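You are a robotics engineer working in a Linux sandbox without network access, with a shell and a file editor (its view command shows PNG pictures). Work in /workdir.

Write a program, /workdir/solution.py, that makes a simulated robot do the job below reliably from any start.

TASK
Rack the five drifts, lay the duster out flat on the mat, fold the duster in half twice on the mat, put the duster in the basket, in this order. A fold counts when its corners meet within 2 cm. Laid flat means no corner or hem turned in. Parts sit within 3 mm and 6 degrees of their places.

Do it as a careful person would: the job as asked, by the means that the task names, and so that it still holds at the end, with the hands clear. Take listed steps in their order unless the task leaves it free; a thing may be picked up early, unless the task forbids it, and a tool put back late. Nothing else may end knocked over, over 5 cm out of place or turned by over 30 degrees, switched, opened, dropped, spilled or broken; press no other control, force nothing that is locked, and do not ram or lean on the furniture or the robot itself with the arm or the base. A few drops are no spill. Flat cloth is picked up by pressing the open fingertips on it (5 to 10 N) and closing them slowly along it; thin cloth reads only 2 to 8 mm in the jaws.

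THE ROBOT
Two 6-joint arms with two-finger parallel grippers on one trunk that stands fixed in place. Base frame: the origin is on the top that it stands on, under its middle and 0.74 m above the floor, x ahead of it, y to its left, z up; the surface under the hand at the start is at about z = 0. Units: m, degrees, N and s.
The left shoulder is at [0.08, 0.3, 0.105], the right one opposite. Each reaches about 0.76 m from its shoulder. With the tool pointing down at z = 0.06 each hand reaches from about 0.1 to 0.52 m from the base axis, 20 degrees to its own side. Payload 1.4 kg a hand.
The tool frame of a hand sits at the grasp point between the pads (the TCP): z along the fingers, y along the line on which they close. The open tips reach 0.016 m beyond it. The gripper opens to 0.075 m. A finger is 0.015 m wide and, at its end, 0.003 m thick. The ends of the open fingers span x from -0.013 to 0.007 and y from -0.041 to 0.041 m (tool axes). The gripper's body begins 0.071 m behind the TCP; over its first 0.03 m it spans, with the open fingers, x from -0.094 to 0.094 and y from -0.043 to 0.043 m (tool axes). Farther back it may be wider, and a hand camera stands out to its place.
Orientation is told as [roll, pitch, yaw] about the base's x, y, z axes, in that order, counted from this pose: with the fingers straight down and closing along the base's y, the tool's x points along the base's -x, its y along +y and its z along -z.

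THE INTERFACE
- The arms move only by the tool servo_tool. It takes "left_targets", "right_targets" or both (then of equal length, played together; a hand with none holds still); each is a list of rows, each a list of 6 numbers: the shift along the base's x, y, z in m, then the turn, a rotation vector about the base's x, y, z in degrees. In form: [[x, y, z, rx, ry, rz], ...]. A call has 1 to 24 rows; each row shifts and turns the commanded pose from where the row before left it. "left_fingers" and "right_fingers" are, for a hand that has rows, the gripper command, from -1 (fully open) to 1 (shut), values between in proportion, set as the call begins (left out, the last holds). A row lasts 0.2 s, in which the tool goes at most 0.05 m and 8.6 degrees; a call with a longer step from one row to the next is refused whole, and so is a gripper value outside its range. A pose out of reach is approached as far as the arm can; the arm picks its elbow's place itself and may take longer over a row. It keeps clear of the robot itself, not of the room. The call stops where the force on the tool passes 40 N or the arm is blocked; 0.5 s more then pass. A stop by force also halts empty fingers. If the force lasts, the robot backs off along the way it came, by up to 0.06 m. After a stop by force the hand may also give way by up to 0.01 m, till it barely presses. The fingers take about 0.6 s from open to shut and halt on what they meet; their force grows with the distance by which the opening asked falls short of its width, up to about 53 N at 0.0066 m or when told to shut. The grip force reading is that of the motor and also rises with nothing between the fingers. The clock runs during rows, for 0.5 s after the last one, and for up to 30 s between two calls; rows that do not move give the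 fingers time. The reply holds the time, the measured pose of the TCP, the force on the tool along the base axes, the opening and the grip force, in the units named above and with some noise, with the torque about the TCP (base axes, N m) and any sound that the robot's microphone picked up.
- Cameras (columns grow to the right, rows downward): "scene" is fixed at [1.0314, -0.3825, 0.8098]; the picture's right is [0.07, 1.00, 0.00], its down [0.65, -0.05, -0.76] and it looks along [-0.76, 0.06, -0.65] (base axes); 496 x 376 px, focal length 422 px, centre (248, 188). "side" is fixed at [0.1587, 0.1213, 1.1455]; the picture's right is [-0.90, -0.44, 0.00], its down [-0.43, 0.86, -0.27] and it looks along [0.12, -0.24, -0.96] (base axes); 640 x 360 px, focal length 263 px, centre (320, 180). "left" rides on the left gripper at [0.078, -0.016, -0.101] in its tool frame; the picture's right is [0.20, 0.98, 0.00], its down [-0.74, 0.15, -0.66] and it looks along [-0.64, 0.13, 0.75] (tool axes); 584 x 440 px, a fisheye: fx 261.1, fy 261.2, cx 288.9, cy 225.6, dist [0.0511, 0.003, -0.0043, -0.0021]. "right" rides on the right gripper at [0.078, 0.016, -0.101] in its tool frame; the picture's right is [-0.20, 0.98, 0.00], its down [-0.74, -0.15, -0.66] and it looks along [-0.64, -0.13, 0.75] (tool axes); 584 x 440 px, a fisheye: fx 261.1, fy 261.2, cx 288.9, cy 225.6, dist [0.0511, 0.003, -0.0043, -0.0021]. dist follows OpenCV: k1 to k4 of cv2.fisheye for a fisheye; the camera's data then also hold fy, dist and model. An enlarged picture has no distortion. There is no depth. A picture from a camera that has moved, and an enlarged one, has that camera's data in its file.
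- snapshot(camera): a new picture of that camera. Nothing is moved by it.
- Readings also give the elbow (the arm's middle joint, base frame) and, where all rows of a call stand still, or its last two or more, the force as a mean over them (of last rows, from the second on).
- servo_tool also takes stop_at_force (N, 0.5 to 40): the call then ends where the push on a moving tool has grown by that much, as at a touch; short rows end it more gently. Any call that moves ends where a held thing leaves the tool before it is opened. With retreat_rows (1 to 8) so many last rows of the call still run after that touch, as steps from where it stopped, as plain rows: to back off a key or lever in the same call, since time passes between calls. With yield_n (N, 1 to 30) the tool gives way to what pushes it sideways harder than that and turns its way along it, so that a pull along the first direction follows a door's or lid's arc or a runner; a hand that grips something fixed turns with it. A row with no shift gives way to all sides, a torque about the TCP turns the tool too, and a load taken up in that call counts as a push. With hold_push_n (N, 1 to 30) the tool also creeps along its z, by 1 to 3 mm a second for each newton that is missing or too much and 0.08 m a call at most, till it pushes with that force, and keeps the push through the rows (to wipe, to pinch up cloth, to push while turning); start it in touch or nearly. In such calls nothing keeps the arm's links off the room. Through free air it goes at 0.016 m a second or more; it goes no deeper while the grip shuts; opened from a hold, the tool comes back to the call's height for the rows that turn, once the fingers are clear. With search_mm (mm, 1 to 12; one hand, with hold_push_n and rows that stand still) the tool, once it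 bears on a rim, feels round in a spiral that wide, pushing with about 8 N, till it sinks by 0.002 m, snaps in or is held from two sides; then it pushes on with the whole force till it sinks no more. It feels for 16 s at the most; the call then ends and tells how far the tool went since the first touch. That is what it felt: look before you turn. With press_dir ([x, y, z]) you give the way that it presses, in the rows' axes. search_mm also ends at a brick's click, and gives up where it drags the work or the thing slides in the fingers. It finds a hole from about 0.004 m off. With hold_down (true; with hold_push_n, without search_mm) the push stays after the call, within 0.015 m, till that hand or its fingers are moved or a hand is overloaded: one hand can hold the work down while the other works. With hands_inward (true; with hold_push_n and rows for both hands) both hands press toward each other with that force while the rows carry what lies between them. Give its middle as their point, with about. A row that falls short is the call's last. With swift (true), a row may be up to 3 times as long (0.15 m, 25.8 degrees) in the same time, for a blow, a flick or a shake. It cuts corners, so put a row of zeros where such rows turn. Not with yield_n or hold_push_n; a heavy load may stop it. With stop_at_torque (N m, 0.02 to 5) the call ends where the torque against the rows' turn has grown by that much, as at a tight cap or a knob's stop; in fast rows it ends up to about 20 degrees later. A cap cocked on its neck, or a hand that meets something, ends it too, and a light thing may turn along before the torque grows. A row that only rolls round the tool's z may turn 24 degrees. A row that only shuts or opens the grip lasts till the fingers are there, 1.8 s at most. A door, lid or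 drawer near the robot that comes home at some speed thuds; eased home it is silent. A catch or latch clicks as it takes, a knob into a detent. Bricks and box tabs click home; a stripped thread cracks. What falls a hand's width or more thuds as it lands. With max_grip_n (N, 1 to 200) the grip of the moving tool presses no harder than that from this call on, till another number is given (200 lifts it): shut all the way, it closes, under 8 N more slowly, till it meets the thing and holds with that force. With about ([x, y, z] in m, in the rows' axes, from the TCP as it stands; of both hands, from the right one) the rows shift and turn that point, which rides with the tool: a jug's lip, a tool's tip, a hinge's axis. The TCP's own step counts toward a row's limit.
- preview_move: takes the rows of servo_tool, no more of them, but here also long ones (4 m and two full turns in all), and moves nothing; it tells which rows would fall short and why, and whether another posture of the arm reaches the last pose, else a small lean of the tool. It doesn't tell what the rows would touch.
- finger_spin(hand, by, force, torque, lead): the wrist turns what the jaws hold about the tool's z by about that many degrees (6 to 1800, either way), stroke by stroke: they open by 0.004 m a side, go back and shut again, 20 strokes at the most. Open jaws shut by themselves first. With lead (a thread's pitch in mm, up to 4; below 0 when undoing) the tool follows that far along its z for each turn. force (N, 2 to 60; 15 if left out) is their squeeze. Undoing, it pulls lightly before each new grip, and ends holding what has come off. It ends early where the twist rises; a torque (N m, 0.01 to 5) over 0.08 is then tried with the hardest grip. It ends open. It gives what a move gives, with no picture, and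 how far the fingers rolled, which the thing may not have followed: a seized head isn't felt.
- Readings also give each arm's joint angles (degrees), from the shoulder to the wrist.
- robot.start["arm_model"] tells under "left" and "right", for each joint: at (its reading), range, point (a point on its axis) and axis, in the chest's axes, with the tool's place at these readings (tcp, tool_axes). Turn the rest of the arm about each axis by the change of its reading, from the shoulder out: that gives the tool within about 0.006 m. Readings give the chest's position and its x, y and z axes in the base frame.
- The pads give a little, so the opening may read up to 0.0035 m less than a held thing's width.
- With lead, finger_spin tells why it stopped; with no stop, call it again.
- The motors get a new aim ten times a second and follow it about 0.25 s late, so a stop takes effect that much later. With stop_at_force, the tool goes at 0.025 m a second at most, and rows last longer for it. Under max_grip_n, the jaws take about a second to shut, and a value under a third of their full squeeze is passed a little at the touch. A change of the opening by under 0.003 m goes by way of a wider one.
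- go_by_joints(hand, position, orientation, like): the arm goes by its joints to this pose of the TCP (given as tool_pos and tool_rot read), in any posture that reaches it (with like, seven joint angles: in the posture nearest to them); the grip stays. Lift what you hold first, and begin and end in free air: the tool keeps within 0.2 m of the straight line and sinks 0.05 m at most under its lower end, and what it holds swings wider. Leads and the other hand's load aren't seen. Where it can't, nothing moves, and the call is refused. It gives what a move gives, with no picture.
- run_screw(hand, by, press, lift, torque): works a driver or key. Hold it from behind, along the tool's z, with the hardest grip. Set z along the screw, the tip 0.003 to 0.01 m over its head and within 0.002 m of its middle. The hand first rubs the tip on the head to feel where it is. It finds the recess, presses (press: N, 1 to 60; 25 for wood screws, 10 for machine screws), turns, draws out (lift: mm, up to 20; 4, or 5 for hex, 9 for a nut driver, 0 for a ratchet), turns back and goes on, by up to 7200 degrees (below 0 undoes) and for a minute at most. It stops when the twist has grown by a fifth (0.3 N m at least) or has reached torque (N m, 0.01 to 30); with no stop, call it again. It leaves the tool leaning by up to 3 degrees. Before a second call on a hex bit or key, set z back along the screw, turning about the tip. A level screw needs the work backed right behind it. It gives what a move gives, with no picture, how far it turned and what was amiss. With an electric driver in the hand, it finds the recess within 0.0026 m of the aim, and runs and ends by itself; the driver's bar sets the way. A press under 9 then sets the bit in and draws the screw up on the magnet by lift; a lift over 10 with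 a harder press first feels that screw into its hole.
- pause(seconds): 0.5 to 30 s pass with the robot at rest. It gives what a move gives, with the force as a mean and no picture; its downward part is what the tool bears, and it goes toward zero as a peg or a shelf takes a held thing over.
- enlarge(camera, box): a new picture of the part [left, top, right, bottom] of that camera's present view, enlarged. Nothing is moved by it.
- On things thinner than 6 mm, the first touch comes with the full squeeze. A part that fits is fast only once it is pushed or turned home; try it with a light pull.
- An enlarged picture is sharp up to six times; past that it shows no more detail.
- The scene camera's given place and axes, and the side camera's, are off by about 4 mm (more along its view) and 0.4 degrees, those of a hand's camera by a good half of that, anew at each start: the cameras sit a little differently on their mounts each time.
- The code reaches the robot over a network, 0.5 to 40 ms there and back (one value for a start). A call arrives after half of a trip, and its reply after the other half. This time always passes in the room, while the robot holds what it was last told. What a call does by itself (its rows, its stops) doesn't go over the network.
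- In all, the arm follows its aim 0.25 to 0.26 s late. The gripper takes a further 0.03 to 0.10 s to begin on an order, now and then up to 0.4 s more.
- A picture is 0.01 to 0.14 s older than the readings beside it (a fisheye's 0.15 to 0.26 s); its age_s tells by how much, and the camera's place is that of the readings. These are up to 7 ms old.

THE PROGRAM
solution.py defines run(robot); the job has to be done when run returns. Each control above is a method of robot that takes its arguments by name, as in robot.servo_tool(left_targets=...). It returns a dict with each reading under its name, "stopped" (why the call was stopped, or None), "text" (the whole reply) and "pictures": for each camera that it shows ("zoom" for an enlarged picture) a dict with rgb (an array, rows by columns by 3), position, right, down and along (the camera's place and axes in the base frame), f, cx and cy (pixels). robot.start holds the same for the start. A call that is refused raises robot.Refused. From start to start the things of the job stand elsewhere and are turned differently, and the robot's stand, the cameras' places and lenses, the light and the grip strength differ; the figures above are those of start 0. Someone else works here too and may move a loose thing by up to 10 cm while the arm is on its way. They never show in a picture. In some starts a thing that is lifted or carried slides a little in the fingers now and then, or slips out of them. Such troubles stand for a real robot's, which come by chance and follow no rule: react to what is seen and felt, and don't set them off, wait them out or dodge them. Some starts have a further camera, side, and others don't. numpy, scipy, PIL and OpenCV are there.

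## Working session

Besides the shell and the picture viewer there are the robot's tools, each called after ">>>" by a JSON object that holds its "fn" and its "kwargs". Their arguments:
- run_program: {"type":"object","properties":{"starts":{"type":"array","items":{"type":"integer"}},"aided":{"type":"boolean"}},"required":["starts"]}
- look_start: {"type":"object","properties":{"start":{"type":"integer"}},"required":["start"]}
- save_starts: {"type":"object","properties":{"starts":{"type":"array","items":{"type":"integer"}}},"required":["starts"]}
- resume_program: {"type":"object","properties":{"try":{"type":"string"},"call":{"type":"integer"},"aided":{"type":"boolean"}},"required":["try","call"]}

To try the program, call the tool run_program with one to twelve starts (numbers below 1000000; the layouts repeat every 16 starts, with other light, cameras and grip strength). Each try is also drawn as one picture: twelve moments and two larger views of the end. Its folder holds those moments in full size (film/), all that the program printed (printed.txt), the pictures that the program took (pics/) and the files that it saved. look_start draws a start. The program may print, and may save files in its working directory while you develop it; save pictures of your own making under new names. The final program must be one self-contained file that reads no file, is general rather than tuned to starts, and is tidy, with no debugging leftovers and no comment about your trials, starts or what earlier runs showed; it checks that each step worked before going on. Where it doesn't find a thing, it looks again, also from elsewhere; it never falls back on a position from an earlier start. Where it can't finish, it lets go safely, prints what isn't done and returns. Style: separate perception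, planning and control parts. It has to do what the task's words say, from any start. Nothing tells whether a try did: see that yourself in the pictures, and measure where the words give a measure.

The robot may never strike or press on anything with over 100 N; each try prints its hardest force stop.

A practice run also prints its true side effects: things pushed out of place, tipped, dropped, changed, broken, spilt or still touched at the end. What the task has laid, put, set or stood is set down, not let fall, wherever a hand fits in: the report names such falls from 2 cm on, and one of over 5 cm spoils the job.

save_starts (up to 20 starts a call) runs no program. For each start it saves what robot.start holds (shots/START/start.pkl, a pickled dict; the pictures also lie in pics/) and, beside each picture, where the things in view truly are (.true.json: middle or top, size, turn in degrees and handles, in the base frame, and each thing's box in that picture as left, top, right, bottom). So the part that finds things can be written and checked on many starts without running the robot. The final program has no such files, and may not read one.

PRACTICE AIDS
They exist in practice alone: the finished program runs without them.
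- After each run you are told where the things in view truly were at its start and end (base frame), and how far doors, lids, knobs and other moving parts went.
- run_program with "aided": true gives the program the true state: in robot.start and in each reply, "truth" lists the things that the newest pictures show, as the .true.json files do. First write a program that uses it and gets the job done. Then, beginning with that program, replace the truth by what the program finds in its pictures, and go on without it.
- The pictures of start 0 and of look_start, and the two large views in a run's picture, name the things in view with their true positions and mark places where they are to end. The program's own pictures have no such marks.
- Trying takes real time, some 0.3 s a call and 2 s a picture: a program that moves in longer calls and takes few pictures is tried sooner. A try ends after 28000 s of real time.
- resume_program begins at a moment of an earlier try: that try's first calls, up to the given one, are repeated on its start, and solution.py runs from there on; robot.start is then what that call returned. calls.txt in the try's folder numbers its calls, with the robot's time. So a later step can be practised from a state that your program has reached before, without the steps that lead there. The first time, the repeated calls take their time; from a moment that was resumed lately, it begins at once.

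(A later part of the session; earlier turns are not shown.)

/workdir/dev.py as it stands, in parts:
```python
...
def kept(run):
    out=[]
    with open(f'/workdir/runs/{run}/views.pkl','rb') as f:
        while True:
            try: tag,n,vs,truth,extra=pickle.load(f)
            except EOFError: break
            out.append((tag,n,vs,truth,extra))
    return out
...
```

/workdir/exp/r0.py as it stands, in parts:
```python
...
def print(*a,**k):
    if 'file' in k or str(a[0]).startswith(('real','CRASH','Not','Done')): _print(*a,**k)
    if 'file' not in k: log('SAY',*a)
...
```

```bash
cd /workdir && cat src/45_duster.py src/70_control.py
```

```text
# ======================================================================================
# Perception: the duster
# ======================================================================================

DUSTER_SIDE = 0.31
CHECK = DUSTER_SIDE / 4
CLOTH_LEVEL = MAT_TOP + 0.002
OUTLINE_EXCESS = 0.002
TIP_RADIUS = 0.035
NECK_WIDTH = 0.05


def is_duster(rgb):
    return (yellowness(rgb) > 0.27) & (greenness(rgb) < 0.02)


def duster_mask(views, places, z, witnesses=1):
    """Where at level z enough views show the duster, and none shows the mat or the table."""
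    seen = bare = 0
    for view in views:
        rgb, shown = view.look_up(at_height(places, z))
        seen, bare = seen + (shown & is_duster(rgb)), bare + (shown & ~is_duster(rgb) & (rgb[..., 0] < 150))
    return (seen >= witnesses) & (bare == 0)


def red_lines(views, chart):
    """How strongly each cell of the chart shows a line of the duster's check; the sharper a view, the more it counts."""
    points, total, weights = at_height(chart.places(), CLOTH_LEVEL + 0.002), 0.0, 1e-6
    for view in views:
        rgb, shown = view.look_up(points)
        cloth = 1.0 * ndimage.binary_erosion(shown & is_duster(rgb), iterations=2)
        fine, broad = (ndimage.gaussian_filter(cloth * greenness(rgb), blur) / (ndimage.gaussian_filter(cloth, blur) + 1e-6)
                       for blur in np.array([0.001, 0.005]) / chart.cell)
        weight = cloth * np.abs(np.linalg.det(np.stack(np.gradient(view.project(points), axis=(0, 1)), axis=-1)))
        total, weights = total + weight * (broad - fine), weights + weight
    return total / weights


class Tip(NamedTuple):
    """A point where the outline sticks out. Cloth covers a quarter of a disc round a right-angled one."""
    point: np.ndarray
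    inward: np.ndarray
    cover: float = 0.5
    rim_index: int = 0

    def deeper(self, depth):
        return self._replace(point=self.point + depth * self.inward)


class Crossing(NamedTuple):
    """Where two lines of the check cross, and the ways in which they run."""
    point: np.ndarray
    ways: np.ndarray

    @property
    def corner(self):
        """The corner that lies one square of the check farther on."""
        return Tip(self.point + CHECK * self.ways.sum(axis=0), -unit(self.ways.sum(axis=0)), 0.25)


class Outline:
    """The duster as seen from above."""

    def __init__(self, chart, mask, views):
        self.chart, self.mask, self.views = chart, mask, views
        self.cells = chart.places()[mask]
        self.middle = self.cells.mean(axis=0)
        self.area = len(self.cells) * (chart.cell / DUSTER_SIDE) ** 2
        pixels = max(cv2.findContours(mask.astype(np.uint8), cv2.RETR_EXTERNAL, cv2.CHAIN_APPROX_NONE)[0], key=len)[:, 0]
        self.rim = chart.place(pixels)
        disc = length(Chart.around(np.zeros(2), TIP_RADIUS, chart.cell).places()) < TIP_RADIUS
        cover = read_at(mean_over(mask, disc), pixels) + np.linspace(0, 1e-5, len(pixels))
        sharpest = (cover == ndimage.minimum_filter1d(cover, int(0.07 / chart.cell), mode="wrap")) & (cover < 0.46)
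        self.tips = [Tip(self.rim[i], self.inward_at(self.rim[i]), cover[i], i) for i in np.flatnonzero(sharpest)]

    def inward_at(self, point):
        return unit(self.cells[length(self.cells - point) < 1.3 * TIP_RADIUS].mean(axis=0) - point)

    def rim_between(self, first, second):
        """The shorter stretch of the rim from one tip to another."""
        steps = int(wrap(second.rim_index - first.rim_index, len(self.rim)))
        return self.rim.take(first.rim_index + np.sign(steps) * np.arange(abs(steps) + 1), axis=0, mode="wrap")

    def bend_between(self, first, second):
        """How far the rim strays from the straight line between two tips."""
        return np.abs((self.rim_between(first, second) - first.point) @ across(unit(second.point - first.point))).max()

    def outermost(self, outward):
        """The point of the rim that lies farthest towards this bearing, or one for each of many."""
        return self.rim[np.argmax(self.rim @ heading(outward).T, axis=0)]

    def sides(self):
        """The width and the length of the smallest rectangle round the outline."""
        return np.sort(cv2.minAreaRect((1000 * self.rim).astype(np.float32))[1]) / 1000

    def tip_towards(self, outward):
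        index = np.argmax(self.rim @ heading(outward))
        return min(self.tips, key=lambda tip: abs(wrap(tip.rim_index - index, len(self.rim))))

    def nearest_inside(self, point, depth):
        """The place nearest to a point among those that lie this deep within the outline."""
        depths = ndimage.distance_transform_edt(self.mask)[self.mask] * self.chart.cell
        return self.cells[np.argmin(length(self.cells - point) + 10 * np.maximum(depth - depths, 0.0))]

    def yaw(self):
        """How far the check is turned."""
        lines = red_lines(self.views, Chart.around(self.middle, 0.13, 0.001))
        slope = ndimage.gaussian_filter(lines, 1.5, order=(1, 0)) + 1j * ndimage.gaussian_filter(lines, 1.5, order=(0, 1))
        return np.angle(np.sum(slope ** 4 / (np.abs(slope) ** 2 + 1e-12)), deg=True) / 4

    def crossing_near(self, place, yaw):
        """The crossing of the check that lies nearest to a place, with its lines about along and across `yaw`; or None."""
        chart, window = Chart.around(place, 0.09, 0.001), Chart.around(np.zeros(2), 0.04, 0.001).places()
        lines = np.minimum(red_lines(self.views, chart), 0.05)
        ways = heading(yaw + np.array([[0.0], [90.0]]) + np.arange(-24, 25))
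        scores = np.array([[mean_over(lines, np.exp(-(window @ across(way) / 0.001) ** 2) * (length(window) < 0.04))
                            for way in fan] for fan in ways])
        near = np.abs(Frame(place, yaw).to_local(chart.places())).max(axis=-1) < CHECK / 2
        strength = near * np.sqrt(scores.max(axis=1).clip(0.0).prod(axis=0))
        row, col = np.unravel_index(strength.argmax(), strength.shape)
        if strength.max() < 0.01:
            return None
        return Crossing(chart.place([col, row]), np.array([fan[score[:, row, col].argmax()] for fan, score in zip(ways, scores)]))

    def corner_crossing(self, corner, outward):
        """The upper layer's last crossing before a corner of the outline that points to this bearing; or None."""
        return self.crossing_near(corner - 1.9 * CHECK * heading(outward), outward - 45)

    def extent(self, start, way):
        """How far the outline goes on from a place within it."""
        cells = Frame(start, bearing(way)).to_local(self.cells)
        return np.sum((cells[:, 0] > 0) * np.maximum(1 - np.abs(cells[:, 1]) / 0.015, 0.0)) * self.chart.cell ** 2 / 0.015

    def margins(self, crossing):
        """How far lower layers stick out at the two hems that meet in the corner beyond this crossing."""
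        return np.array([self.extent(crossing.point + CHECK / 2 * other, way) - CHECK - OUTLINE_EXCESS
                         for way, other in (crossing.ways, crossing.ways[::-1])]).clip(0.0)

    def neck(self, outward, width=NECK_WIDTH):
        """Where the corner that points to this bearing is just narrow enough to lie between the open jaws."""
        corner = Frame(self.outermost(outward), outward)
        cells = corner.to_local(self.cells[length(self.cells - corner.centre) < 0.075])
        for depth in np.arange(0.038, 0.012, -0.002):
            row = cells[np.abs(cells[:, 0] + depth) < 0.002, 1]
            if len(row) and np.ptp(row) < width:
                break
        return Frame(corner.to_base([-depth, (row.min(initial=0) + row.max(initial=0)) / 2]), outward)


def cloth_chart(mat):
    return Chart(mat.frame.centre - [0.27, 0.36], mat.frame.centre + [0.27, 0.62], 0.0015)


def find_duster(views, mat, rack, level=CLOTH_LEVEL):
    """The duster's outline in these views, or None."""
    chart = cloth_chart(mat)
    places = chart.places()
    mask = duster_mask(views, places, level)
    for z in (0.012, 0.02):
        mask |= duster_mask(views, places, z, witnesses=3)
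    mask &= (rack.beyond(places) > 0.012) & (places[..., 0] < mat.table_rim)
    mask = ndimage.binary_opening(ndimage.binary_fill_holes(ndimage.binary_closing(mask, iterations=2)))
    labels, count = ndimage.label(mask)
    sizes = np.bincount(labels[mask], minlength=1)
    return Outline(chart, labels == sizes.argmax(), views) if sizes.max() * chart.cell ** 2 > 0.004 else None


def has_moved(before, after, mat):
    """Whether the duster has left one place for another between two views of a fixed camera."""
    places = at_height(cloth_chart(mat).places()[::2, ::2], CLOTH_LEVEL)
    (then, shown_then), (now, shown_now) = before.look_up(places), after.look_up(places)
    change = (shown_then & shown_now) * (1 * is_duster(now) - is_duster(then))
    return all(ndimage.binary_erosion(change == sign).sum() > 25 for sign in (-1, 1))


def is_spread(outline):
    """Whether the outline is the full square, with no corner or hem missing."""
    corners = outline.outermost(outline.yaw() + np.arange(45, 360, 90))
    return (outline.area > 1.015 and length(corners - np.roll(corners, 1, axis=0)).min() > 0.3
            and length(corners[:2] - corners[2:]).min() > 0.43)


def open_corners(outline):
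    """For both ends of a halved duster: the upper corner, and how far beyond it the lower one is seen to lie; or None."""
    yaw = outline.yaw()
    right, left = (outline.crossing_near(outline.middle + CHECK * heading(yaw + 2 * side), yaw + side - 45) for side in (-45, 45))
    if not (right and left and 0.42 < outline.area < 0.62):
        return None
    (right_side, right_hem), (left_hem, left_side) = outline.margins(right), outline.margins(left)
    aside = (left_side - right_side) * heading(yaw + 90)
    return [(right.corner, right_hem * heading(yaw) + aside), (left.corner, left_hem * heading(yaw) + aside)]


def is_halved(outline):
    ends = open_corners(outline)
    return ends and all(length(shift) < 0.014 for _, shift in ends)


def is_quartered(outline):
    return outline.sides()[1] < 0.19 and outline.area > 0.19


# ======================================================================================
# Control
# ======================================================================================

FAST, SLOW, CREEP = 0.2, 0.1, 0.03
TRAVEL_HEIGHT = 0.1
MOST_SHORTFALL = 0.02
JOINT_LAG = np.array([0.35, 1.15, 1.15, 1.1, 0.8, 0.8])


class Arm:
    """One arm: what it reads, where it truly is, and how far each joint's command leads its reading."""

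    def __init__(self, hand, reply):
        self.hand = hand
        self.error = ArmError(hand)
        self.lag = JOINT_LAG.copy()
        self.lead = np.zeros(6)
        self.free = True
        self.take_readings(reply)

    def take_readings(self, reply):
        axes = Rotation.from_euler("xyz", reply[f"{self.hand}_tool_rot"], degrees=True).as_matrix() @ FINGERS_DOWN
        self.read = Pose(np.array(reply[f"{self.hand}_tool_pos"]), axes)
        self.angles = joint_angles(self.hand, self.read)
        self.opening = reply[f"{self.hand}_grip_width"]

    @property
    def pose(self):
        return self.read.changed(self.error.of_tool(self.read))

    def angles_for(self, pose):
        """What the joints read when the tool truly is at this pose."""
        read = pose
        for _ in range(3):
            read = pose.changed(-self.error.of_tool(read))
        return np.clip(joint_angles(self.hand, within_reach(self.hand, read, 3.0)), JOINT_LOW + 2, JOINT_HIGH - 3)

    def commands_for(self, course):
        """The joint commands, from the present one on, that lead the joints along a course in spite of friction."""
        lead, commands = np.clip(self.lead, -self.lag, self.lag), [self.angles + self.lead]
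        for angles, change in zip(course, np.diff(course, axis=0, prepend=[self.angles])):
            lead = np.clip(lead + 60 * change * np.abs(change), -self.lag, self.lag)
            commands.append(np.clip(angles + lead, JOINT_LOW, JOINT_HIGH - 1))
        return np.array(commands)

    def note_move(self, reply, command, free):
        """Takes in the reply to a move that ended at this command. Moves through free air show how great the lags are."""
        before, lead_before = self.angles, self.lead
        self.take_readings(reply)
        self.error.forget_play(np.abs(self.angles - before))
        lead = np.zeros(6) if reply["stopped"] else command - self.angles
        if free and self.free:
            turned_back = (lead * lead_before < -0.2 * self.lag ** 2) & ((self.angles - before) * lead > 0.1 * self.lag)
            self.lag = np.clip(self.lag + 0.4 * turned_back * (np.abs(lead) - self.lag), 0.6 * JOINT_LAG, 1.4 * JOINT_LAG)
        self.lead, self.free = np.clip(lead, -self.lag, self.lag) if free else lead, free


class Rig:
    """The robot, moved in true poses and giving pictures that are tied to the table."""

    def __init__(self, robot):
        self.robot = robot
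        self.arms = {hand: Arm(hand, robot.start) for hand in HANDS}
        self.fixed = {name: View(picture) for name, picture in robot.start["pictures"].items() if name not in HANDS}
        self.slab = None

    def pose(self, hand):
        return self.arms[hand].pose

    def poses(self):
        return {hand: self.pose(hand) for hand in HANDS}

    def opening(self, hand):
        return self.arms[hand].opening

    def servo(self, rows, opening, **options):
        """Sends each hand's rows; `opening` is None, one width for all of these hands or a width for each."""
        for hand in rows:
            options[f"{hand}_targets"] = np.asarray(rows[hand], float).tolist()
            if opening is not None:
                width = opening[hand] if isinstance(opening, dict) else opening
                options[f"{hand}_fingers"] = float(np.clip(1 - 2 * width / JAW_SPAN, -1, 1))
        return self.robot.servo_tool(**options)

    def move(self, paths, speed=FAST, opening=None, free=True, onward=False, **options):
        """Takes each hand through its poses, to end in free air or in touch. Returns whether the move ran to its end.

        A move `onward` begins at its first pose, which the hand was told before and may not have reached.
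        """
        courses = {hand: np.array([self.arms[hand].angles, *map(self.arms[hand].angles_for, path)][onward:])
                   for hand, path in paths.items()}
        courses, now = timed(courses, speed), {hand: arm.read for hand, arm in self.arms.items()}
        room = gap_between_arms({**now, **{hand: tool_pose(hand, course) for hand, course in courses.items()}}).min()
        if room < min(ARM_SPARE / 3, gap_between_arms(now) - 0.005):
            return False
        commands = in_short_rows({hand: self.arms[hand].commands_for(course) for hand, course in courses.items()})
        done, rows, shortfall = 0, len(next(iter(commands.values()))) - 1, 0.0
        while done < rows:
            reply = self.servo({hand: rows_along(hand, angles[done:done + 25]) for hand, angles in commands.items()}, opening, **options)
            short = re.search(r"out of reach.*?row (\d+).*?short by ([\d.]+) m", reply["text"])
            done = done + int(short[1]) if short else min(done + 24, rows)
            for hand, angles in commands.items():
                self.arms[hand].note_move(reply, angles[done], free and not short)
            shortfall += max(float(short[2]), 0.003) if short else 0.0
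            if reply["stopped"] or shortfall > MOST_SHORTFALL:
                return False
        return True

    def line(self, *stations, speed=SLOW, **options):
        """Takes the hands straight from station to station, each a pose for every hand that moves."""
        now = self.poses()
        paths = {hand: straight(hand, now[hand], *(station[hand] for station in stations), count=2 + 6 // len(stations))
                 for hand in stations[0]}
        return self.move(steered(paths, now), speed, **options)

    def travel(self, goals, opening=None):
        """Takes the hands to their goals, over all that lies on the table."""
        def raised(poses):
            return {hand: within_reach(hand, pose.moved(max(TRAVEL_HEIGHT - pose.at(TIP)[2], 0.0) * UP))
                    for hand, pose in poses.items()}

        now = self.poses()
        above_now, above_goals = raised({hand: now[hand] for hand in goals}), raised(goals)
        return all(self.move({hand: straight(hand, now[hand], above_now[hand], count=3) + path
                              + straight(hand, above_goals[hand], goals[hand], count=3)
                              for hand, path in paths.items()}, opening=opening)
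                   for paths in swings({**now, **above_now}, above_goals))

    def withdraw(self, goals):
        """Takes the open hands to their goals; arms that are hemmed in first make room."""
        for _ in range(4):
            if self.travel(goals, JAW_SPAN):
                return
            for hand in goals:
                self.move({hand: [roomier(hand, self.poses())]}, SLOW)

    def settle(self, goals, within=0.002, tries=3):
        """Corrects what is left between the hands, in free air, and their goals."""
        for _ in range(tries):
            off = {hand: [goal] for hand, goal in goals.items() if length(goal.at(TIP) - self.pose(hand).at(TIP)) > within}
            if not off:
                break
            self.move(off, CREEP)

    def hold(self, hands, rows=1, opening=None, **options):
        """Keeps the hands' commands as they are for some rows, as for the fingers to move."""
        reply = self.servo({hand: np.zeros((rows, 6)) for hand in hands}, opening, **options)
        for hand in hands:
            self.arms[hand].take_readings(reply)

    def tie_to(self, slab):
        """Has all further pictures tied to this slab, or to none."""
        self.slab = slab
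        for arm in self.arms.values():
            arm.error.loosen()

    def view(self, camera, picture):
        view = View(picture)
        view.hide(TRUNK_PARTS)
        for hand, arm in self.arms.items():
            view.hide(arm_parts(hand, arm.read if hand == camera else arm.pose, arm.opening, hand != camera))
        if camera in HANDS:
            self.arms[camera].error.learn(view, self.arms[camera].read, self.slab)
        elif self.slab:
            tie(view, self.slab, view.position, np.zeros(6), np.diag(np.repeat([0.008, 1.1], 3) ** 2))
        return view

    def look(self, camera):
        return self.view(camera, self.robot.snapshot(camera=camera)["pictures"][camera])

    def look_closer(self, camera, point, radius):
        """An enlarged view of what lies within `radius` of a point."""
        whole = self.look(camera) if camera in HANDS else self.fixed[camera]
        size = np.array(whole.clear.shape[::-1])
        pixels = whole.project(point + at_height(radius * heading(np.arange(0, 360, 30)), 0.0))
        half = min((np.ptp(pixels, axis=0) / size).max(), 1.0) * size / 2
        middle = np.clip((pixels.min(axis=0) + pixels.max(axis=0)) / 2, half, size - half)
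        box = np.append(middle - half, middle + half).round().astype(int).tolist()
        return self.view(camera, self.robot.enlarge(camera=camera, box=box)["pictures"]["zoom"])


def rows_along(hand, angles):
    return tool_pose(hand, angles[:-1]).step_to(tool_pose(hand, angles[1:]))


def in_short_rows(commands):
    """Each hand's joint commands, with more put in wherever a row would be too long for the robot."""
    rows = np.array([rows_along(hand, angles) for hand, angles in commands.items()])
    pieces = 1 + np.maximum(length(rows[..., :3]) / 0.049, length(rows[..., 3:]) / 8.4).max(axis=0).astype(int)
    return {hand: np.vstack([angles[:1], *(np.linspace(a, b, n + 1)[1:] for a, b, n in zip(angles, angles[1:], pieces))])
            for hand, angles in commands.items()}
```

```bash
cd /workdir && for f in devlib r0 g0 k0 w0 v0 v1 x4 m1; do echo "#### $f"; cat exp/$f.py; done; cat mk show shown
```

```text
#### devlib


# ---------------- development only ----------------
import pickle, time, traceback
real_run=run
np.set_printoptions(suppress=True,linewidth=200,precision=3)
_LOG=open('log.txt','w')
def log(*a): print(f'[{SPY.t:.0f}s #{SPY.n}]',*a,file=_LOG,flush=True)
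class Spy:
    def __init__(s,robot):
        global SPY; SPY=s
        s.r=robot; s.Refused=robot.Refused; s.start=dict(robot.start); s.t=0; s.n=0; s.truth={}; s.last={}; s.t0=time.time()
        s.see(s.start)
        if 'left_tool_pos' not in s.start: s.start.update({k:v for k,v in s.pause(seconds=0.5).items() if k!='pictures'})
        s.start['pictures']=dict(s.start.get('pictures') or {}); s.start['pictures'].pop('zoom',None)
        if 'scene' not in s.start['pictures']:
            for c in ('scene','side'): s.start['pictures'].update(s.snapshot(camera=c)['pictures'])
        s.start['pictures']=dict(sorted(s.start['pictures'].items()))
    def see(s,r):
        s.t=r.get('time_s',s.t); s.last.update({k:v for k,v in r.items() if k!='pictures'})
        for t in r.get('truth') or []: s.truth[t['name']]=t
    def __getattr__(s,name):
        def f(**k):
            r=getattr(s.r,name)(**k); s.n+=1; s.see(r)
            if r.get('stopped'): log('  STOPPED:',r['stopped'])
            for l in r['text'].split('\n'):
                if not l.startswith(('left_','right_','time_s','chest','taken','left joints','right joints','stops so','stopped in')) and 'times;' not in l: log('  txt:',l[:200],*([r.get('left_joint angles'),r.get('right_joint angles')] if 'reach' in l else []))
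            return r
        return f
def pack(v):
    d=dict(v.__dict__); d['rgb']=cv2.imencode('.png',v.rgb.astype(np.uint8))[1]; d['clear']=cv2.imencode('.png',v.clear)[1]; return d
def keep(tag,views,**extra):
    with open('views.pkl','ab') as f: pickle.dump((tag,SPY.n,[pack(v) for v in views],dict(SPY.truth),extra),f)
def cloth_truth(tag=''):
    t=SPY.truth.get('duster')
    if t: log(tag,'TRUE',t['own_corners'],t['lies_open'],t['top_z']); return np.array(t['own_corners'])
def show(rig,h,tag=''):
    log(tag,h,rig.pose(h).at(TIP),'w',rig.opening(h),'F',SPY.last.get(h+'_wrist_force'),'g',SPY.last.get(h+'_grasp_force'))
def run(robot):
    try: main(Spy(robot))
    except Exception as e:
        log(traceback.format_exc()); print('CRASH',repr(e)[:200],[(f.name,f.lineno) for f in traceback.extract_tb(e.__traceback__)][-4:])
    print('real',round(time.time()-SPY.t0),'cpu',round(time.process_time()))
#### r0
def true_drift(i,rack):
    t=SPY.truth.get(DRIFT_NAMES[i]+' bearing drift')
    if t and 'mat' in SPY.truth: return at_height(rack.frame.to_base(np.array(t['centre'][:2])-SPY.truth['mat']['top'][:2]+[0.005,0.335]),t['centre'][2]),t['tilt']
    return np.full(3,np.nan),None
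mm=lambda v:(1000*np.asarray(v)).round(1).tolist()
def after(cls,name):
    old=getattr(cls,name)
    def deco(f):
        def g(s,*a,**k):
            r=old(s,*a,**k); f(s,r,*a,**k); return r
        setattr(cls,name,g)
    return deco
_print=print
def print(*a,**k):
    if 'file' in k or str(a[0]).startswith(('real','CRASH','Not','Done')): _print(*a,**k)
    if 'file' not in k: log('SAY',*a)
@after(Racking,'survey')
def _(s,r): log('SURVEY',s.rack.filled*1,[(i,round(1000*float(np.nan_to_num(length(d.centre-true_drift(i,s.rack)[0])))),round(float(np.degrees(np.arccos(d.axis[2]))))) for i,d in s.drifts.items() if not s.rack.filled[i]])
@after(Racking,'between_fingers')
def _(s,r,d,doubt):
    P=s.rig.pose(RIGHT); t,tl=true_drift(d.index,s.rack); b=(r or d.in_tool(P)).in_base(P)
    log('  FING',d.index,'NONE' if r is None else '','chg',mm(b.foot-d.foot),'err',mm(b.centre-t),'tilt',tl,round(float(np.degrees(np.arccos(min(1,b.axis[2])))),1),'slant',round(slant(b.in_tool(P))),'head',mm(b.in_tool(P).head))
@after(Rig,'line')
def _(s,r,*a,**k):
    R=globals().get('RK')
    if R and R.held and k.get('speed')==CREEP: log('  DOWN',mm(R.held.in_base(s.pose(RIGHT)).foot-at_height(R.rack.socket(R.held.index),0)),SPY.last['right_wrist_force'])
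@after(Racking,'__init__')
def _(s,r,*a): globals()['RK']=s
#### g0
def setup(robot):
    rig=Rig(robot)
    mat=find_slab(Mat,rig.look_closer('scene',np.array([0.22,-0.25,0]),0.35),Chart.around(np.array([0.22,-0.25]),0.35,0.005)) or Mat(Frame(np.array(SPY.truth['mat']['top'][:2]),0.0)); rig.tie_to(mat)
    rack=Rack(Frame(mat.frame.centre+[-0.005,-0.335],0.0))
    return Dusting(rig,mat,rack)
def racked(robot):
    rig=Rig(robot); rack=search_for(rig,Rack,np.array([0.24,-0.6]),0.24,(-88,-40,-65))
    try:
        if not globals().get('SKIP'): Racking(rig,rack).run()
    except GiveUp as e: print('Not racked',e)
    log('RACKED')
    return Dusting(rig,search_for(rig,Mat,np.array([0.22,-0.25]),0.35,(-47,0,30)),rack)
def corner_tips(o):
    """near-right, far-right, far-left, near-left"""
    return [max(o.tips,key=lambda t:t.point@d) for d in ([-1,-1],[1,-1],[1,1],[-1,1])]
def peek(D,tag='peek'): keep(tag,[D.rig.look_closer('scene',at_height(D.mat.frame.centre+[0.08,0],0.05),0.27)],mat=D.mat.frame.__dict__); cloth_truth(tag)
@after(Rig,"hold")
def _(s,r,hands,*a,**k):
    if 'hold_push_n' in k and k.get('opening') is None: log('  press',{h:(mm(s.pose(h).at(TIP)),SPY.last[h+'_wrist_force'][2],tilt(s,h)) for h in hands})
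def tilt(rig,h): return round(float(np.degrees(rig.pose(h).axes[2,1])),1)
#### k0
def ex(s): return dict(mat=s.mat.frame.__dict__,rack=s.rack.frame.__dict__)
def spread():
    t=SPY.truth.get('duster')
    if not t: return ''
    c=np.array(t['own_corners']); return ' '.join(f'{i}{j}:{1000*length(c[i]-c[j]):.0f}' for i,j in itertools.combinations(range(4),2) if length(c[i]-c[j])<0.1)+f' open {t["lies_open"]}'
PHASE=['state']
def before(cls,name):
    old=getattr(cls,name)
    def deco(f):
        def g(s,*a,**k):
            f(s,*a,**k); return old(s,*a,**k)
        setattr(cls,name,g)
    return deco
for _n in ('flatten','fold','fold_again','stow'):
    @before(Dusting,_n)
    def _(s,*a,_n=_n): PHASE[0]='state' if _n=='flatten' else _n; log('PHASE',_n,spread())
@after(Dusting,'stow')
def _(s,r,*a): log('PHASE done',spread())
@after(Dusting,'glance')
def _(s,r,*a):
    cloth_truth('STATE'); keep(PHASE[0],s.views,**ex(s))
    if r: log('  area',round(r.area,2),mm(r.sides()),spread(),*([[(mm(t.point),round(float(t.cover),2)) for t in r.tips]] if PHASE[0]=='state' else []))
KIND=[None]
def noted(f):
    def g(*a):
        move=f(*a)
        if move: KIND[0]=move.kind; log('MOVED',move.kind,True,{h:(mm(g.spot),round(g.yaw),round(float(np.degrees(np.arccos(min(1,-g.pose.axes[2,2]))))),round(float(g.opening),3),round(g.cost)) for h,g in move.grips.items()})
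        return move
    return g
laying=noted(laying); drawing_out=noted(drawing_out)
@after(Dusting,'stroke')
def _(s,r,starts,ends,*a): log('STROKED',{h:(mm(starts[h]),mm(ends[h]-starts[h]),mm(s.rig.pose(h).at(TIP)[:2]-ends[h])) for h in ends})
@after(Dusting,'shut_on_cloth')
def _(s,r,hands): log('  shut',{h:(s.rig.opening(h),SPY.last[h+'_grasp_force']) for h in hands})
@before(Dusting,'shut_on_cloth')
def _(s,hands):
    log('  down',{h:(mm(s.rig.pose(h).at(TIP)),tilt(s.rig,h)) for h in hands})
    if PHASE[0]!='state':
        for h in hands: keep('tip',[s.rig.look_closer(h,s.rig.pose(h).at(TIP),0.06)],**ex(s))
@after(Dusting,'gather')
def _(s,r,neck): log('GATHER',mm(neck.centre),mm(r.centre)); show(s.rig,RIGHT); keep('tip',[s.rig.look_closer('scene',s.rig.pose(RIGHT).at(TIP),0.08)]); cloth_truth()
@after(Rig,'move')
def _(s,r,*a,**k):
    if STROKING[0] and k.get('free') is False: log('  drag',r,{h:(mm(s.pose(h).at(TIP)),SPY.last[h+'_wrist_force'],s.arms[h].angles.round().tolist(),s.arms[h].lead.round().tolist()) for h in a[0]})
STROKING=[0]
before(Dusting,'stroke')(lambda *a:STROKING.insert(0,1)); after(Dusting,'stroke')(lambda *a:STROKING.insert(0,0))
_oc=open_corners
def open_corners(o):
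    r=_oc(o); t=SPY.truth.get('duster')
    if r and t:
        c=np.array(t['own_corners'])
        for k,(corner,shift) in enumerate(r):
            p=c[np.argsort(length(c[:,:2]-corner.point))[:2]]; p=p[p[:,2].argsort()]
            log('  OPEN',k,mm(shift),'true',mm(p[0]-p[1]),'upper err',mm(corner.point-p[1,:2]))
    return r
_st=stowing
@after(Dusting,'release')
def _(s,r,*a):
    if PHASE[0]=='stow':
        s.rig.travel({RIGHT:lookout(RIGHT,s.mat)}); keep('basket',[s.rig.look_closer('scene',at_height(s.basket.frame.centre,0.0),0.17)])
#### w0
def zoom(D,tag='z',r=0.2,cams=('scene',),p=None):
    p=at_height(flat_place(D.mat)+[0.06,0],0.04) if p is None else p
    for c in cams: keep(tag,[D.rig.look_closer(c,p,r)])
    cloth_truth(tag); log(spread())
#### v0
VAR=dict(G=0)
def gather_v(self, neck):
    rig=self.rig; G=VAR['G'] if PHASE[0]=='fold_again' else 0
    lean=16 if G==3 else 0
    def pose(neck): return within_reach(RIGHT, Pose.placing(TIP, at_height(neck.centre, CLOTH_LEVEL+0.00015*lean), attitude(neck.yaw,lean)))
    def aim(neck,width,level):
        view = rig.look_closer(RIGHT, at_height(neck.centre, CLOTH_LEVEL), 0.08); keep('aim',[view],**ex(self))
        return need(find_duster([view], self.mat, self.rack, level), "it is not where it was").neck(neck.yaw,width)
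    self.hover_over({RIGHT: pose(neck)}, JAW_SPAN)
    n0=neck=aim(neck,0.07 if G==3 else 0.05,CLOTH_LEVEL+0.004)
    self.touch_down({RIGHT: pose(neck)})
    if G==2:
        rig.hold([RIGHT], rows=3, **PINCH_PUSH); rig.hold([RIGHT], rows=5, opening=0.016, **PINCH_PUSH)
        keep('tip',[rig.look_closer('scene',rig.pose(RIGHT).at(TIP),0.08)]); cloth_truth('NARROW')
        rig.hold([RIGHT], rows=2, opening=JAW_SPAN); self.lift([RIGHT],0.04)
        neck=aim(neck,0.056,CLOTH_LEVEL+0.004); cloth_truth('OPENED'); log('  deeper',mm(n0.to_local(neck.centre)))
        self.touch_down({RIGHT: pose(neck)})
    self.shut_on_cloth([RIGHT])
    need(self.holds(RIGHT), "the fingers missed its corner")
    keep('tip',[rig.look_closer('scene',rig.pose(RIGHT).at(TIP),0.08)]); c=cloth_truth('GATHERED')
    log('GATHER',G,mm(neck.centre),[mm(at_height(Frame(rig.pose(RIGHT).at(TIP)[:2],neck.yaw).to_local(p),p[2]-rig.pose(RIGHT).at(TIP)[2])) for p in c if length(p[:2]-neck.centre)<0.08])
    return neck
Dusting.gather=gather_v
@before(Dusting,'release')
def _(s,hands,*a):
    if PHASE[0]=='fold_again':
        zoom(s,'rel',r=0.12,p=s.rig.pose(RIGHT).at(TIP)+[-0.04,0.03,0])
        if LEFT in hands: show(s.rig,RIGHT); show(s.rig,LEFT); log('  z axes',{h:s.rig.pose(h).axes[:,2] for h in HANDS})
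_db=doubling_back
def doubling_back(corner,span): log('TAIL',mm(corner),mm(span)); return _db(corner,span)
#### v1
def main(robot):
    D=setup(robot); D.holding={LEFT}; o=D.glance(); D.basket=find_basket(D.views+list(map(D.rig.look,D.rig.fixed)),D.mat)
    try: D.fold_again(o)
    except Mishap as e: print('Not',e)
#### x4
P=dict(R=(-0.023,0.017),L=(-0.031,-0.013),way=((0.125,0.12,8),(0.07,0.075,20),(0.028,0.042,28),(0.0,0.02,28)))
def db(c,m):
    yaw=bearing(m-c)-90; r,l=Frame(c,yaw).to_base(P['R']),Frame(m,yaw).to_base(P['L'])
    return [holding_end(r-way*heading(yaw),l-r,z,ahead) for way,z,ahead in P['way']]
def rel(F,tag):
    c=cloth_truth(); log(tag,(1000*at_height(F.to_local(c),c[:,2])).round().astype(int).tolist(),'M',mm(F.to_local(max(SPY.truth['duster']['corners'],key=lambda p:F.to_local(p).sum()))))
def finish(D):
    rig=D.rig; o=D.outline(); c,m=o.outermost(-20.),o.outermost(70.); F=Frame(c,bearing(m-c)-90); log('TAIL',mm(c),mm(m),F.yaw,length(m-c)); rel(F,'trailed')
    Z=lambda:zoom(D,r=0.11,p=at_height(F.to_base([-0.05,0.07]),0.02))
    s=db(c,m); D.carry(s[:-1]); rig.look(RIGHT); D.carry(s[-1:]); rig.settle(s[-1],within=0.003); Z()
    log('hands',{h:(mm(F.to_local(rig.pose(h).at(TIP))),mm(rig.pose(h).at(TIP)[2]),SPY.last[h+'_wrist_force']) for h in HANDS}); rel(F,'held')
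    for h in HANDS: D.release([h],0.022)
    D.survey(); Z(); rel(F,'laid')
    D.pat(RIGHT,F.to_base([-0.032,0.025])); D.survey(); Z(); rel(F,'patted')
def main(robot):
    D=setup(robot); D.holding=set(HANDS); PHASE[0]='fold_again'; finish(D)
#### m1
MOST_ATTEMPTS, MOST_MOVES = 1, 18
def main(robot): real_run(robot)
@before(Dusting,'release')
def _(s,hands,*a):
    if PHASE[0]=='fold_again' and LEFT in hands: peek(s); show(s.rig,RIGHT); show(s.rig,LEFT)
@after(Dusting,'release')
def _(s,r,*a):
    if PHASE[0]=='stow':
        s.rig.travel({RIGHT:lookout(RIGHT,s.mat)}); keep('basket',[s.rig.look_closer(c,at_height(s.basket.frame.centre,0.0),0.17) for c in ('scene',RIGHT)],**ex(s)); cloth_truth('BASKET'); log(spread())
#!/bin/bash
# ./mk eN  -> dev build ; ./mk -> final build
cd /workdir
if [ -z "$1" ]; then cat src/*.py > solution.py; else cat src/*.py exp/devlib.py $(for a in "$@"; do echo exp/$a.py; done) > solution.py; fi
python3 lint.py
#!/bin/bash
cd /workdir; r=$(ls runs | tail -1); echo $r; cut -c1-170 runs/$r/log.txt | grep -v -e "'name'" -e " press " -e " drag " -e " down " -e "SAY real"; python3 - <<F
from dev import *
film('$r',cols=${1:-4},w=${2:-380})
F
#!/bin/bash
# ./shown N cols w : last N runs
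cd /workdir; R=$(ls runs | tail -$1)
for r in $R; do echo $r; cut -c1-170 runs/$r/log.txt | grep -v -e "'name'" -e " press " -e " drag " -e " down " -e "SAY real" -e TRUE -e " area "; done
python3 - <<F
from dev import *
R=[(unpack(vs[0]).rgb,f'{run[:3]} {run[9:]} #{n} {tag}') for run in """$R""".split() for tag,n,vs,tr,ex in kept(run) if tag in ('z','tip','aim','basket')]
tile([r[0] for r in R],${2:-4},w=${3:-380},labels=[r[1] for r in R])
F
date
```

```bash
cd /workdir && cat src/60_paths.py; cat dev.py
```

```text
# ======================================================================================
# Planning: paths
# ======================================================================================

JOINT_SPARE = 7.0
BODY_SPARE, ARM_SPARE, AXIS_SPARE = 0.032, 0.038, 0.07
SWING_POSES = 12


def hardship(hand, poses):
    """Zero for poses that the arm takes with room to spare; grows with what is missing."""
    return (np.maximum(JOINT_SPARE - joint_room(hand, poses), 0.0)
            + 400 * np.maximum(BODY_SPARE - gap_to_body(hand, poses), 0.0)
            + 200 * np.maximum(AXIS_SPARE - length(poses.at(WRIST_IN_TOOL)[..., :2] - FOOT[hand]), 0.0))


def crowding(poses):
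    """Zero where the two arms, at these poses, have room between them; grows with what is missing."""
    return 400 * np.maximum(ARM_SPARE - gap_between_arms(poses), 0.0)


def shifted(poses, shift):
    return {hand: pose.moved(shift) for hand, pose in poses.items()}


def holding_pose(hand, tip, axes):
    """The pose that puts the fingertips at `tip`, as near to the given axes as the arm can take it."""
    lean, towards, twist = box_points(range(0, 90, 6), range(0, 360, 30), range(-90, 91, 15)).T
    options = Pose.placing(TIP, tip, leaning(lean, towards + arm_bearing(hand, tip)) @ turn(column(twist) * UP) @ axes)
    return options.item(np.argmin(30 * hardship(hand, options) + lean + 1.2 * np.abs(twist)))


def within_reach(hand, pose, spare=JOINT_SPARE - 1):
    """The pose with the fingers leant away from the shoulder, no more than the arm needs to get there."""
    options = Pose.placing(TIP, pose.at(TIP), leaning(np.arange(100.0), arm_bearing(hand, pose.position)) @ pose.axes)
    return options.item(np.argmax(np.minimum(joint_room(hand, options), spare) - 0.02 * np.arange(100)))


def roomier(hand, poses):
    """A pose, a short turn of the joints away and no lower, in which the arm has more room."""
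    angles = joint_angles(hand, poses[hand]) + np.random.default_rng(0).uniform(-12, 12, (300, 6))
    options = tool_pose(hand, np.clip(angles, JOINT_LOW + JOINT_SPARE, JOINT_HIGH - JOINT_SPARE))
    room = np.minimum(gap_to_body(hand, options), gap_between_arms({**poses, hand: options}))
    return options.item(np.argmax(room + 3 * np.minimum(options.at(TIP)[:, 2] - poses[hand].at(TIP)[2] - 0.01, 0.0)))


def stooping(hand, pose, angle):
    """The pose with the whole arm turned down about its shoulder."""
    return tool_pose(hand, joint_angles(hand, pose) + angle * np.eye(6)[1])


def straight(hand, *poses, count=8):
    """Poses along the straight lines from the first pose through the others."""
    return [within_reach(hand, start.changed(share * start.step_to(end)))
            for start, end in zip(poses, poses[1:]) for share in np.arange(1, count + 1) / count]


def steered(paths, resting):
    """The paths with the tools turned about their fingertips, smoothly and no more than is needed for room.

    A hand without a path stays at its pose in `resting`.
    """
    stacks = {hand: Pose.stacked(path) for hand, path in paths.items()}
    count = len(next(iter(paths.values())))

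    def turned(x):
        return {hand: Pose.placing(TIP, stack.at(TIP), turn(turns) @ stack.axes)
                for (hand, stack), turns in zip(stacks.items(), x.reshape(count, -1, 3).swapaxes(0, 1))}

    def misfit(x):
        poses, turns = {**resting, **turned(x)}, x.reshape(count, -1)
        lacks = np.stack([crowding(poses), *(hardship(hand, poses[hand]) for hand in paths)], axis=1)
        return np.hstack([15 * lacks, 0.5 * turns, 2 * np.diff(turns, axis=0, prepend=0)]).ravel()

    x = np.zeros(3 * count * len(paths))
    if misfit(x).max() > 10:
        links = np.kron(np.eye(count) + np.eye(count, k=-1), np.ones((1 + 7 * len(paths), 3 * len(paths))))
        x = least_squares(misfit, x, jac_sparsity=links, x_scale=20.0, ftol=1e-3, max_nfev=25).x
    return {hand: [stack.item(i) for i in range(count)] for hand, stack in turned(x).items()}


def swing(hand, start, end, other):
    """Poses along a curve of the joints from start to end that keeps clear of the body and the other arm.

    `other` is the pose of the other hand. The fingertips stay as high as at the lower end.
    """
    first, last = joint_angles(hand, start), joint_angles(hand, end)
    floor = min(start.at(TIP)[2], end.at(TIP)[2]) - 0.005
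    share = column(np.linspace(0, 1, SWING_POSES + 1)[1:-1])
    bows = np.random.default_rng(0).normal(size=(200, 1, 6)) * np.linspace(0, 50, 200)[:, None, None]
    for tried in (bows[:1], bows):
        courses = first + share * (last - first) + 4 * share * (1 - share) * tried
        poses = tool_pose(hand, np.clip(courses, JOINT_LOW + JOINT_SPARE, JOINT_HIGH - JOINT_SPARE))
        room = np.min([gap_to_body(hand, poses) - BODY_SPARE, poses.at(TIP)[..., 2] - floor,
                       gap_between_arms({hand: poses, OTHER[hand]: other}) - ARM_SPARE], axis=0)
        missing = np.maximum(-room, 0.0).sum(axis=1)
        if missing[0] < 0.005:
            break
    best = np.argmin(3000 * missing + length(tried[:, 0]))
    return [poses.item((best, i)) for i in range(len(share))] + [end]


def swings(starts, goals):
    """Moves, each a path for one hand or both, that take the hands from `starts` to `goals` without meeting."""
    plans = []
    for order in itertools.permutations(goals):
        poses, paths, room = dict(starts), {}, ARM_SPARE
        for hand in order:
            paths[hand] = swing(hand, starts[hand], goals[hand], poses[OTHER[hand]])
            room = min(room, gap_between_arms({**poses, hand: Pose.stacked(paths[hand])}).min())
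            poses[hand] = goals[hand]
        if len(paths) == 1 or gap_between_arms({hand: Pose.stacked(paths[hand]) for hand in HANDS}).min() > ARM_SPARE:
            return [paths]
        plans.append((room, [{hand: paths[hand]} for hand in order]))
    return max(plans, key=lambda plan: plan[0])[1]


def timed(courses, speed):
    """For each hand's course of joint angles, the angles after each row of a move that starts and ends gently."""
    def resampled(course, shares):
        return np.stack([np.interp(shares, np.linspace(0, 1, len(course)), joint) for joint in course.T], axis=1)

    shares = np.linspace(0, 1, 200)
    times = []
    for hand, course in courses.items():
        angles = resampled(course, shares)
        steps = tool_pose(hand, angles[:-1]).step_to(tool_pose(hand, angles[1:]))
        times += [length(steps[:, :3]) / speed, length(steps[:, 3:]) / 40.0, np.abs(np.diff(angles, axis=0)).max(axis=1) / 60.0]
    clock = np.append(0.0, np.cumsum(np.max(times, axis=0) + 1e-6))
    for count in itertools.count(2):
        pace = np.minimum(np.minimum(np.arange(1, count + 1) / 2, np.arange(count, 0, -1) ** 1.5 / 8), 1.0)
        if 0.2 * pace.sum() >= clock[-1]:
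            moments = np.interp(np.cumsum(pace) / pace.sum() * clock[-1], clock, shares)
            return {hand: resampled(course, moments) for hand, course in courses.items()}
"""offline helpers"""
import glob,pickle,sys,json,time
for _f in sorted(glob.glob('/workdir/src/*.py')): exec(compile(open(_f).read(),_f,'exec'))
np.set_printoptions(suppress=True,linewidth=200,precision=4)
def shots(run):
    out=[]
    with open(f'/workdir/runs/{run}/shots.pkl','rb') as f:
        while True:
            try: tag,cam,pic,st=pickle.load(f)
            except EOFError: break
            pic['rgb']=cv2.imdecode(pic['rgb'],1); out.append((tag,cam,pic,st))
    return out
def pose_of(st,h): return Pose(np.array(st[h+'_tool_pos']),Rotation.from_euler('xyz',st[h+'_tool_rot'],degrees=True).as_matrix()@FINGERS_DOWN)
def view_of(pic,st):
    v=View(pic)
    for h in HANDS: v.hide(arm_parts(h,pose_of(st,h),st[h+"_grip_width"],False))
    return v
def tile(ims,cols,out='/workdir/my/m.png',w=None,labels=None):
    ims=[np.ascontiguousarray(np.clip(i,0,255).astype(np.uint8)) for i in ims]
    ims=[np.dstack([i]*3) if i.ndim==2 else i for i in ims]
    if w: ims=[cv2.resize(i,(w,i.shape[0]*w//i.shape[1]),interpolation=cv2.INTER_AREA) for i in ims]
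    if labels:
        for i,l in zip(ims,labels): cv2.putText(i,str(l),(2,11),0,0.4,(0,0,0),2); cv2.putText(i,str(l),(2,11),0,0.4,(255,255,255),1)
    H=max(i.shape[0] for i in ims);W=max(i.shape[1] for i in ims)
    ims=[np.pad(i,((0,H-i.shape[0]),(0,W-i.shape[1]),(0,0))) for i in ims]
    while len(ims)%cols: ims.append(ims[0]*0)
    cv2.imwrite(out,np.vstack([np.hstack(ims[i:i+cols]) for i in range(0,len(ims),cols)])[:,:,::-1])
def true(st,name): return next(t for t in st['truth'] if t['name'].startswith(name))
def kept(run):
    out=[]
    with open(f'/workdir/runs/{run}/views.pkl','rb') as f:
        while True:
            try: tag,n,vs,truth,extra=pickle.load(f)
            except EOFError: break
            out.append((tag,n,vs,truth,extra))
    return out
def unpack(d):
    v=View.__new__(View); v.__dict__.update(d); v.rgb=cv2.imdecode(d['rgb'],1).astype(np.float32); v.clear=cv2.imdecode(d['clear'],0); return v
def top(v,chart,z=0.004):
    rgb,sh=v.look_up(at_height(chart.places(),z)); return rgb*(0.45+0.55*sh[...,None])
def states(run,which=(0,),w=230,tag_='state',cell=0.0015):
    ims=[];lab=[]
    for tag,n,vs,truth,ex in kept(run):
        if tag!=tag_: continue
        c=ex['mat']['centre']; ch=Chart(c-[0.17,0.27],c+[0.28,0.3],cell)
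        for k in which:
            im=np.ascontiguousarray(top(unpack(vs[k]),ch))
            for i,p in enumerate(truth.get('duster',{}).get('own_corners',[])): cv2.putText(im,str(i),tuple((ch.pixel(p)+[-6,6]).astype(int).tolist()),0,0.6,(0,160,255),2)
            ims.append(im); lab.append(f'{run[9:]} #{n} {truth.get("duster",{}).get("lies_open","")}')
    return ims,lab
def pic(path):
    d=json.load(open(path[:-4]+'.json')); d['rgb']=cv2.imread(path)[:,:,::-1]; return View(d)
NAMES=['red','purple','blue','green','orange']
def rack_of(ex): return Rack(Frame(**ex['rack']))
def true_drifts(tr,rack):
    r0=np.array(tr['mat']['top'][:2])+[-0.005,-0.335]
    return [(Drift(i,at_height(rack.frame.to_base(np.array(tr[n+' bearing drift']['centre'][:2])-r0),tr[n+' bearing drift']['centre'][2]),UP),tr[n+' bearing drift']['tilt']) for i,n in enumerate(NAMES)]
def raws(run,k=0,tag_='state'):
    R=[(unpack(vs[k]).rgb,f'{run[9:]} #{n} {tr.get("duster",{}).get("lies_open","")}') for tag,n,vs,tr,ex in kept(run) if tag==tag_ and len(vs)>k]
    return [r[0] for r in R],[r[1] for r in R]
def state(run,n0):
    for tag,n,vs,tr,ex in kept(run):
        if n==n0 and tag=='state':
            mat=Mat(Frame(**ex['mat'])); views=[unpack(v) for v in vs]
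            return find_duster(views,mat,rack_of(ex)),mat,views,tr
def replay(move,mat,verbose=True):
    now={h:lookout(h,mat) for h in HANDS}; now.update({h:g.pose.moved(0.03*UP) for h,g in move.grips.items()})
    for stations in move.stretches:
        paths={h:straight(h,now[h],*(s[h] for s in stations),count=2+6//len(stations)) for h in stations[0]}
        paths=steered(paths,now)
        for i in range(len(paths[RIGHT])):
            now={**now,**{h:p[i] for h,p in paths.items()}}
            if verbose: print(' '.join(f'{h[0]} {now[h].at(TIP).round(2)} {joint_angles(h,now[h]).round().astype(int)} b{gap_to_body(h,now[h]):.3f}' for h in paths),f'gap {gap_between_arms(now):.3f}')
        if verbose: print()
def story(run):
    """top views of the states, labelled with the move that led to each"""
    import re
    ev=[(int(m[1]),(m[3] or 's')[0]+('!' if m[4]=='False' else '')) for m in re.finditer(r'#(\d+)\] (MOVED (\w+) (\w+)|STROKED)',open(f'/workdir/runs/{run}/log.txt').read())]
    ims,lab=states(run); out=[]
    for l in lab:
        n=int(l.split('#')[1].split()[0]); b=[k for m,k in ev if m<n]; out.append(l+' '+(b[-1].upper() if b else ''))
    return ims,out
def film(run,cols=4,w=420,k=0):
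    R=[(unpack(vs[min(k,len(vs)-1)]).rgb,f'{run[9:]} #{n} {tag}') for tag,n,vs,tr,ex in kept(run)]
    tile([r[0] for r in R],cols,w=w,labels=[r[1] for r in R])
def cached():
    for run,n,chart,bits,shape,ex,tr,b in pickle.load(open('/tmp/states.pkl','rb')):
        mask=np.unpackbits(bits)[:shape[0]*shape[1]].reshape(shape).astype(bool)
        yield run,n,Outline(chart,mask,[]),Mat(Frame(**ex['mat'])),tr,Basket(Frame(np.array(b['centre'][:2]),b['yaw']))
def worst(move,mat):
    now={h:lookout(h,mat) for h in HANDS}; now.update({h:g.pose.moved(0.03*UP) for h,g in move.grips.items()}); out=[]
    for stations in move.stretches:
        paths=steered({h:straight(h,now[h],*(s[h] for s in stations),count=2+6//len(stations)) for h in stations[0]},now)
        c=timed({h:joint_angles(h,Pose.stacked([now[h]]+p)) for h,p in paths.items()},0.14); P={h:tool_pose(h,a) for h,a in c.items()}
        out.append((min(gap_to_body(h,p).min() for h,p in P.items()),min(joint_room(h,p).min() for h,p in P.items()),gap_between_arms({**now,**P}).min()))
        now={**now,**{h:p[-1] for h,p in paths.items()}}
    return np.array(out)
def stories(run,starts,low=0.0,per=12,cols=6,w=260,skip=0):
    I=[];L=[]
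    for s in starts:
        ims,lab=story(f'{run}_start{s}')
        sel=[(i,l[:-1]+'b' if l[-1]=='S' else l) for k,(i,l) in enumerate(zip(ims,lab)) if (float(l.split()[2])>low or l[-1] in 'DE') and not (k+1<len(lab) and lab[k+1].split()[-1]==l.split()[-1] and l.split()[-1] in 'EH' and float(lab[k+1].split()[2])>0.5)][skip:skip+per]
        pad=-len(sel)%cols
        I+=[i for i,l in sel]+[sel[0][0]*0]*pad; L+=[l for i,l in sel]+['']*pad
    tile(I,cols,w=w,labels=L)
```

```bash
cd /workdir && python3 - <<'E'
from dev import *
K=kept('070_start102'); print(K[-1][3]['duster'])
K=kept('061_start102'); print(K[0][3]['duster'])
E
sed -n 1,239p src/10_geometry.py | grep -n -A12 -e "^def attitude" -e "^def leaning" -e "^TIP" -e "^def arm_parts" -e "^HAND_PARTS" | head -90
```

```text
{'name': 'duster', 'centre': [0.309, -0.26, 0.009], 'corners': [[0.204, -0.219, 0.015], [0.269, -0.357, 0.004], [0.416, -0.285, 0.011], [0.343, -0.156, 0.004]], 'top_z': 0.028, 'own_corners': [[0.396, -0.305, 0.014], [0.392, -0.303, 0.006], [0.416, -0.285, 0.011], [0.4, -0.302, 0.004]], 'lies_open': 0.26}
{'name': 'duster', 'centre': [0.345, -0.262, 0.006], 'corners': [[0.269, -0.107, 0.017], [0.262, -0.419, 0.007], [0.416, -0.423, 0.004], [0.419, -0.103, 0.009]], 'top_z': 0.024, 'own_corners': [[0.419, -0.103, 0.009], [0.42, -0.106, 0.004], [0.416, -0.423, 0.004], [0.417, -0.418, 0.012]], 'lies_open': 0.5}
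36:TIP = np.array([-0.002, 0.0, 0.016])
37-
38-
39-def unit(v):
40-    v = np.asarray(v, float)
41-    return v / np.maximum(np.linalg.norm(v, axis=-1, keepdims=True), 1e-12)
42-
43-
44-def length(v):
45-    return np.linalg.norm(v, axis=-1)
46-
47-
48-def dot(a, b):
--
89:def leaning(lean, towards):
90-    """The turn that swings downward fingers by `lean` towards the bearing `towards`."""
91-    return turn(column(lean) * at_height(-across(heading(towards)), 0.0))
92-
93-
94:def attitude(yaw, lean=0.0):
95-    """Tool axes with a level closing line, the fingers leaning towards the bearing `yaw`."""
96-    return leaning(lean, yaw) @ turn(column(yaw) * UP) @ FINGERS_DOWN
97-
98-
99-def arm_bearing(hand, point):
100-    return bearing(np.asarray(point)[..., :2] - FOOT[hand])
101-
102-
103-class Pose(NamedTuple):
104-    """A tool's place and its axes as columns; both may be stacks of many."""
105-    position: np.ndarray
106-    axes: np.ndarray
```

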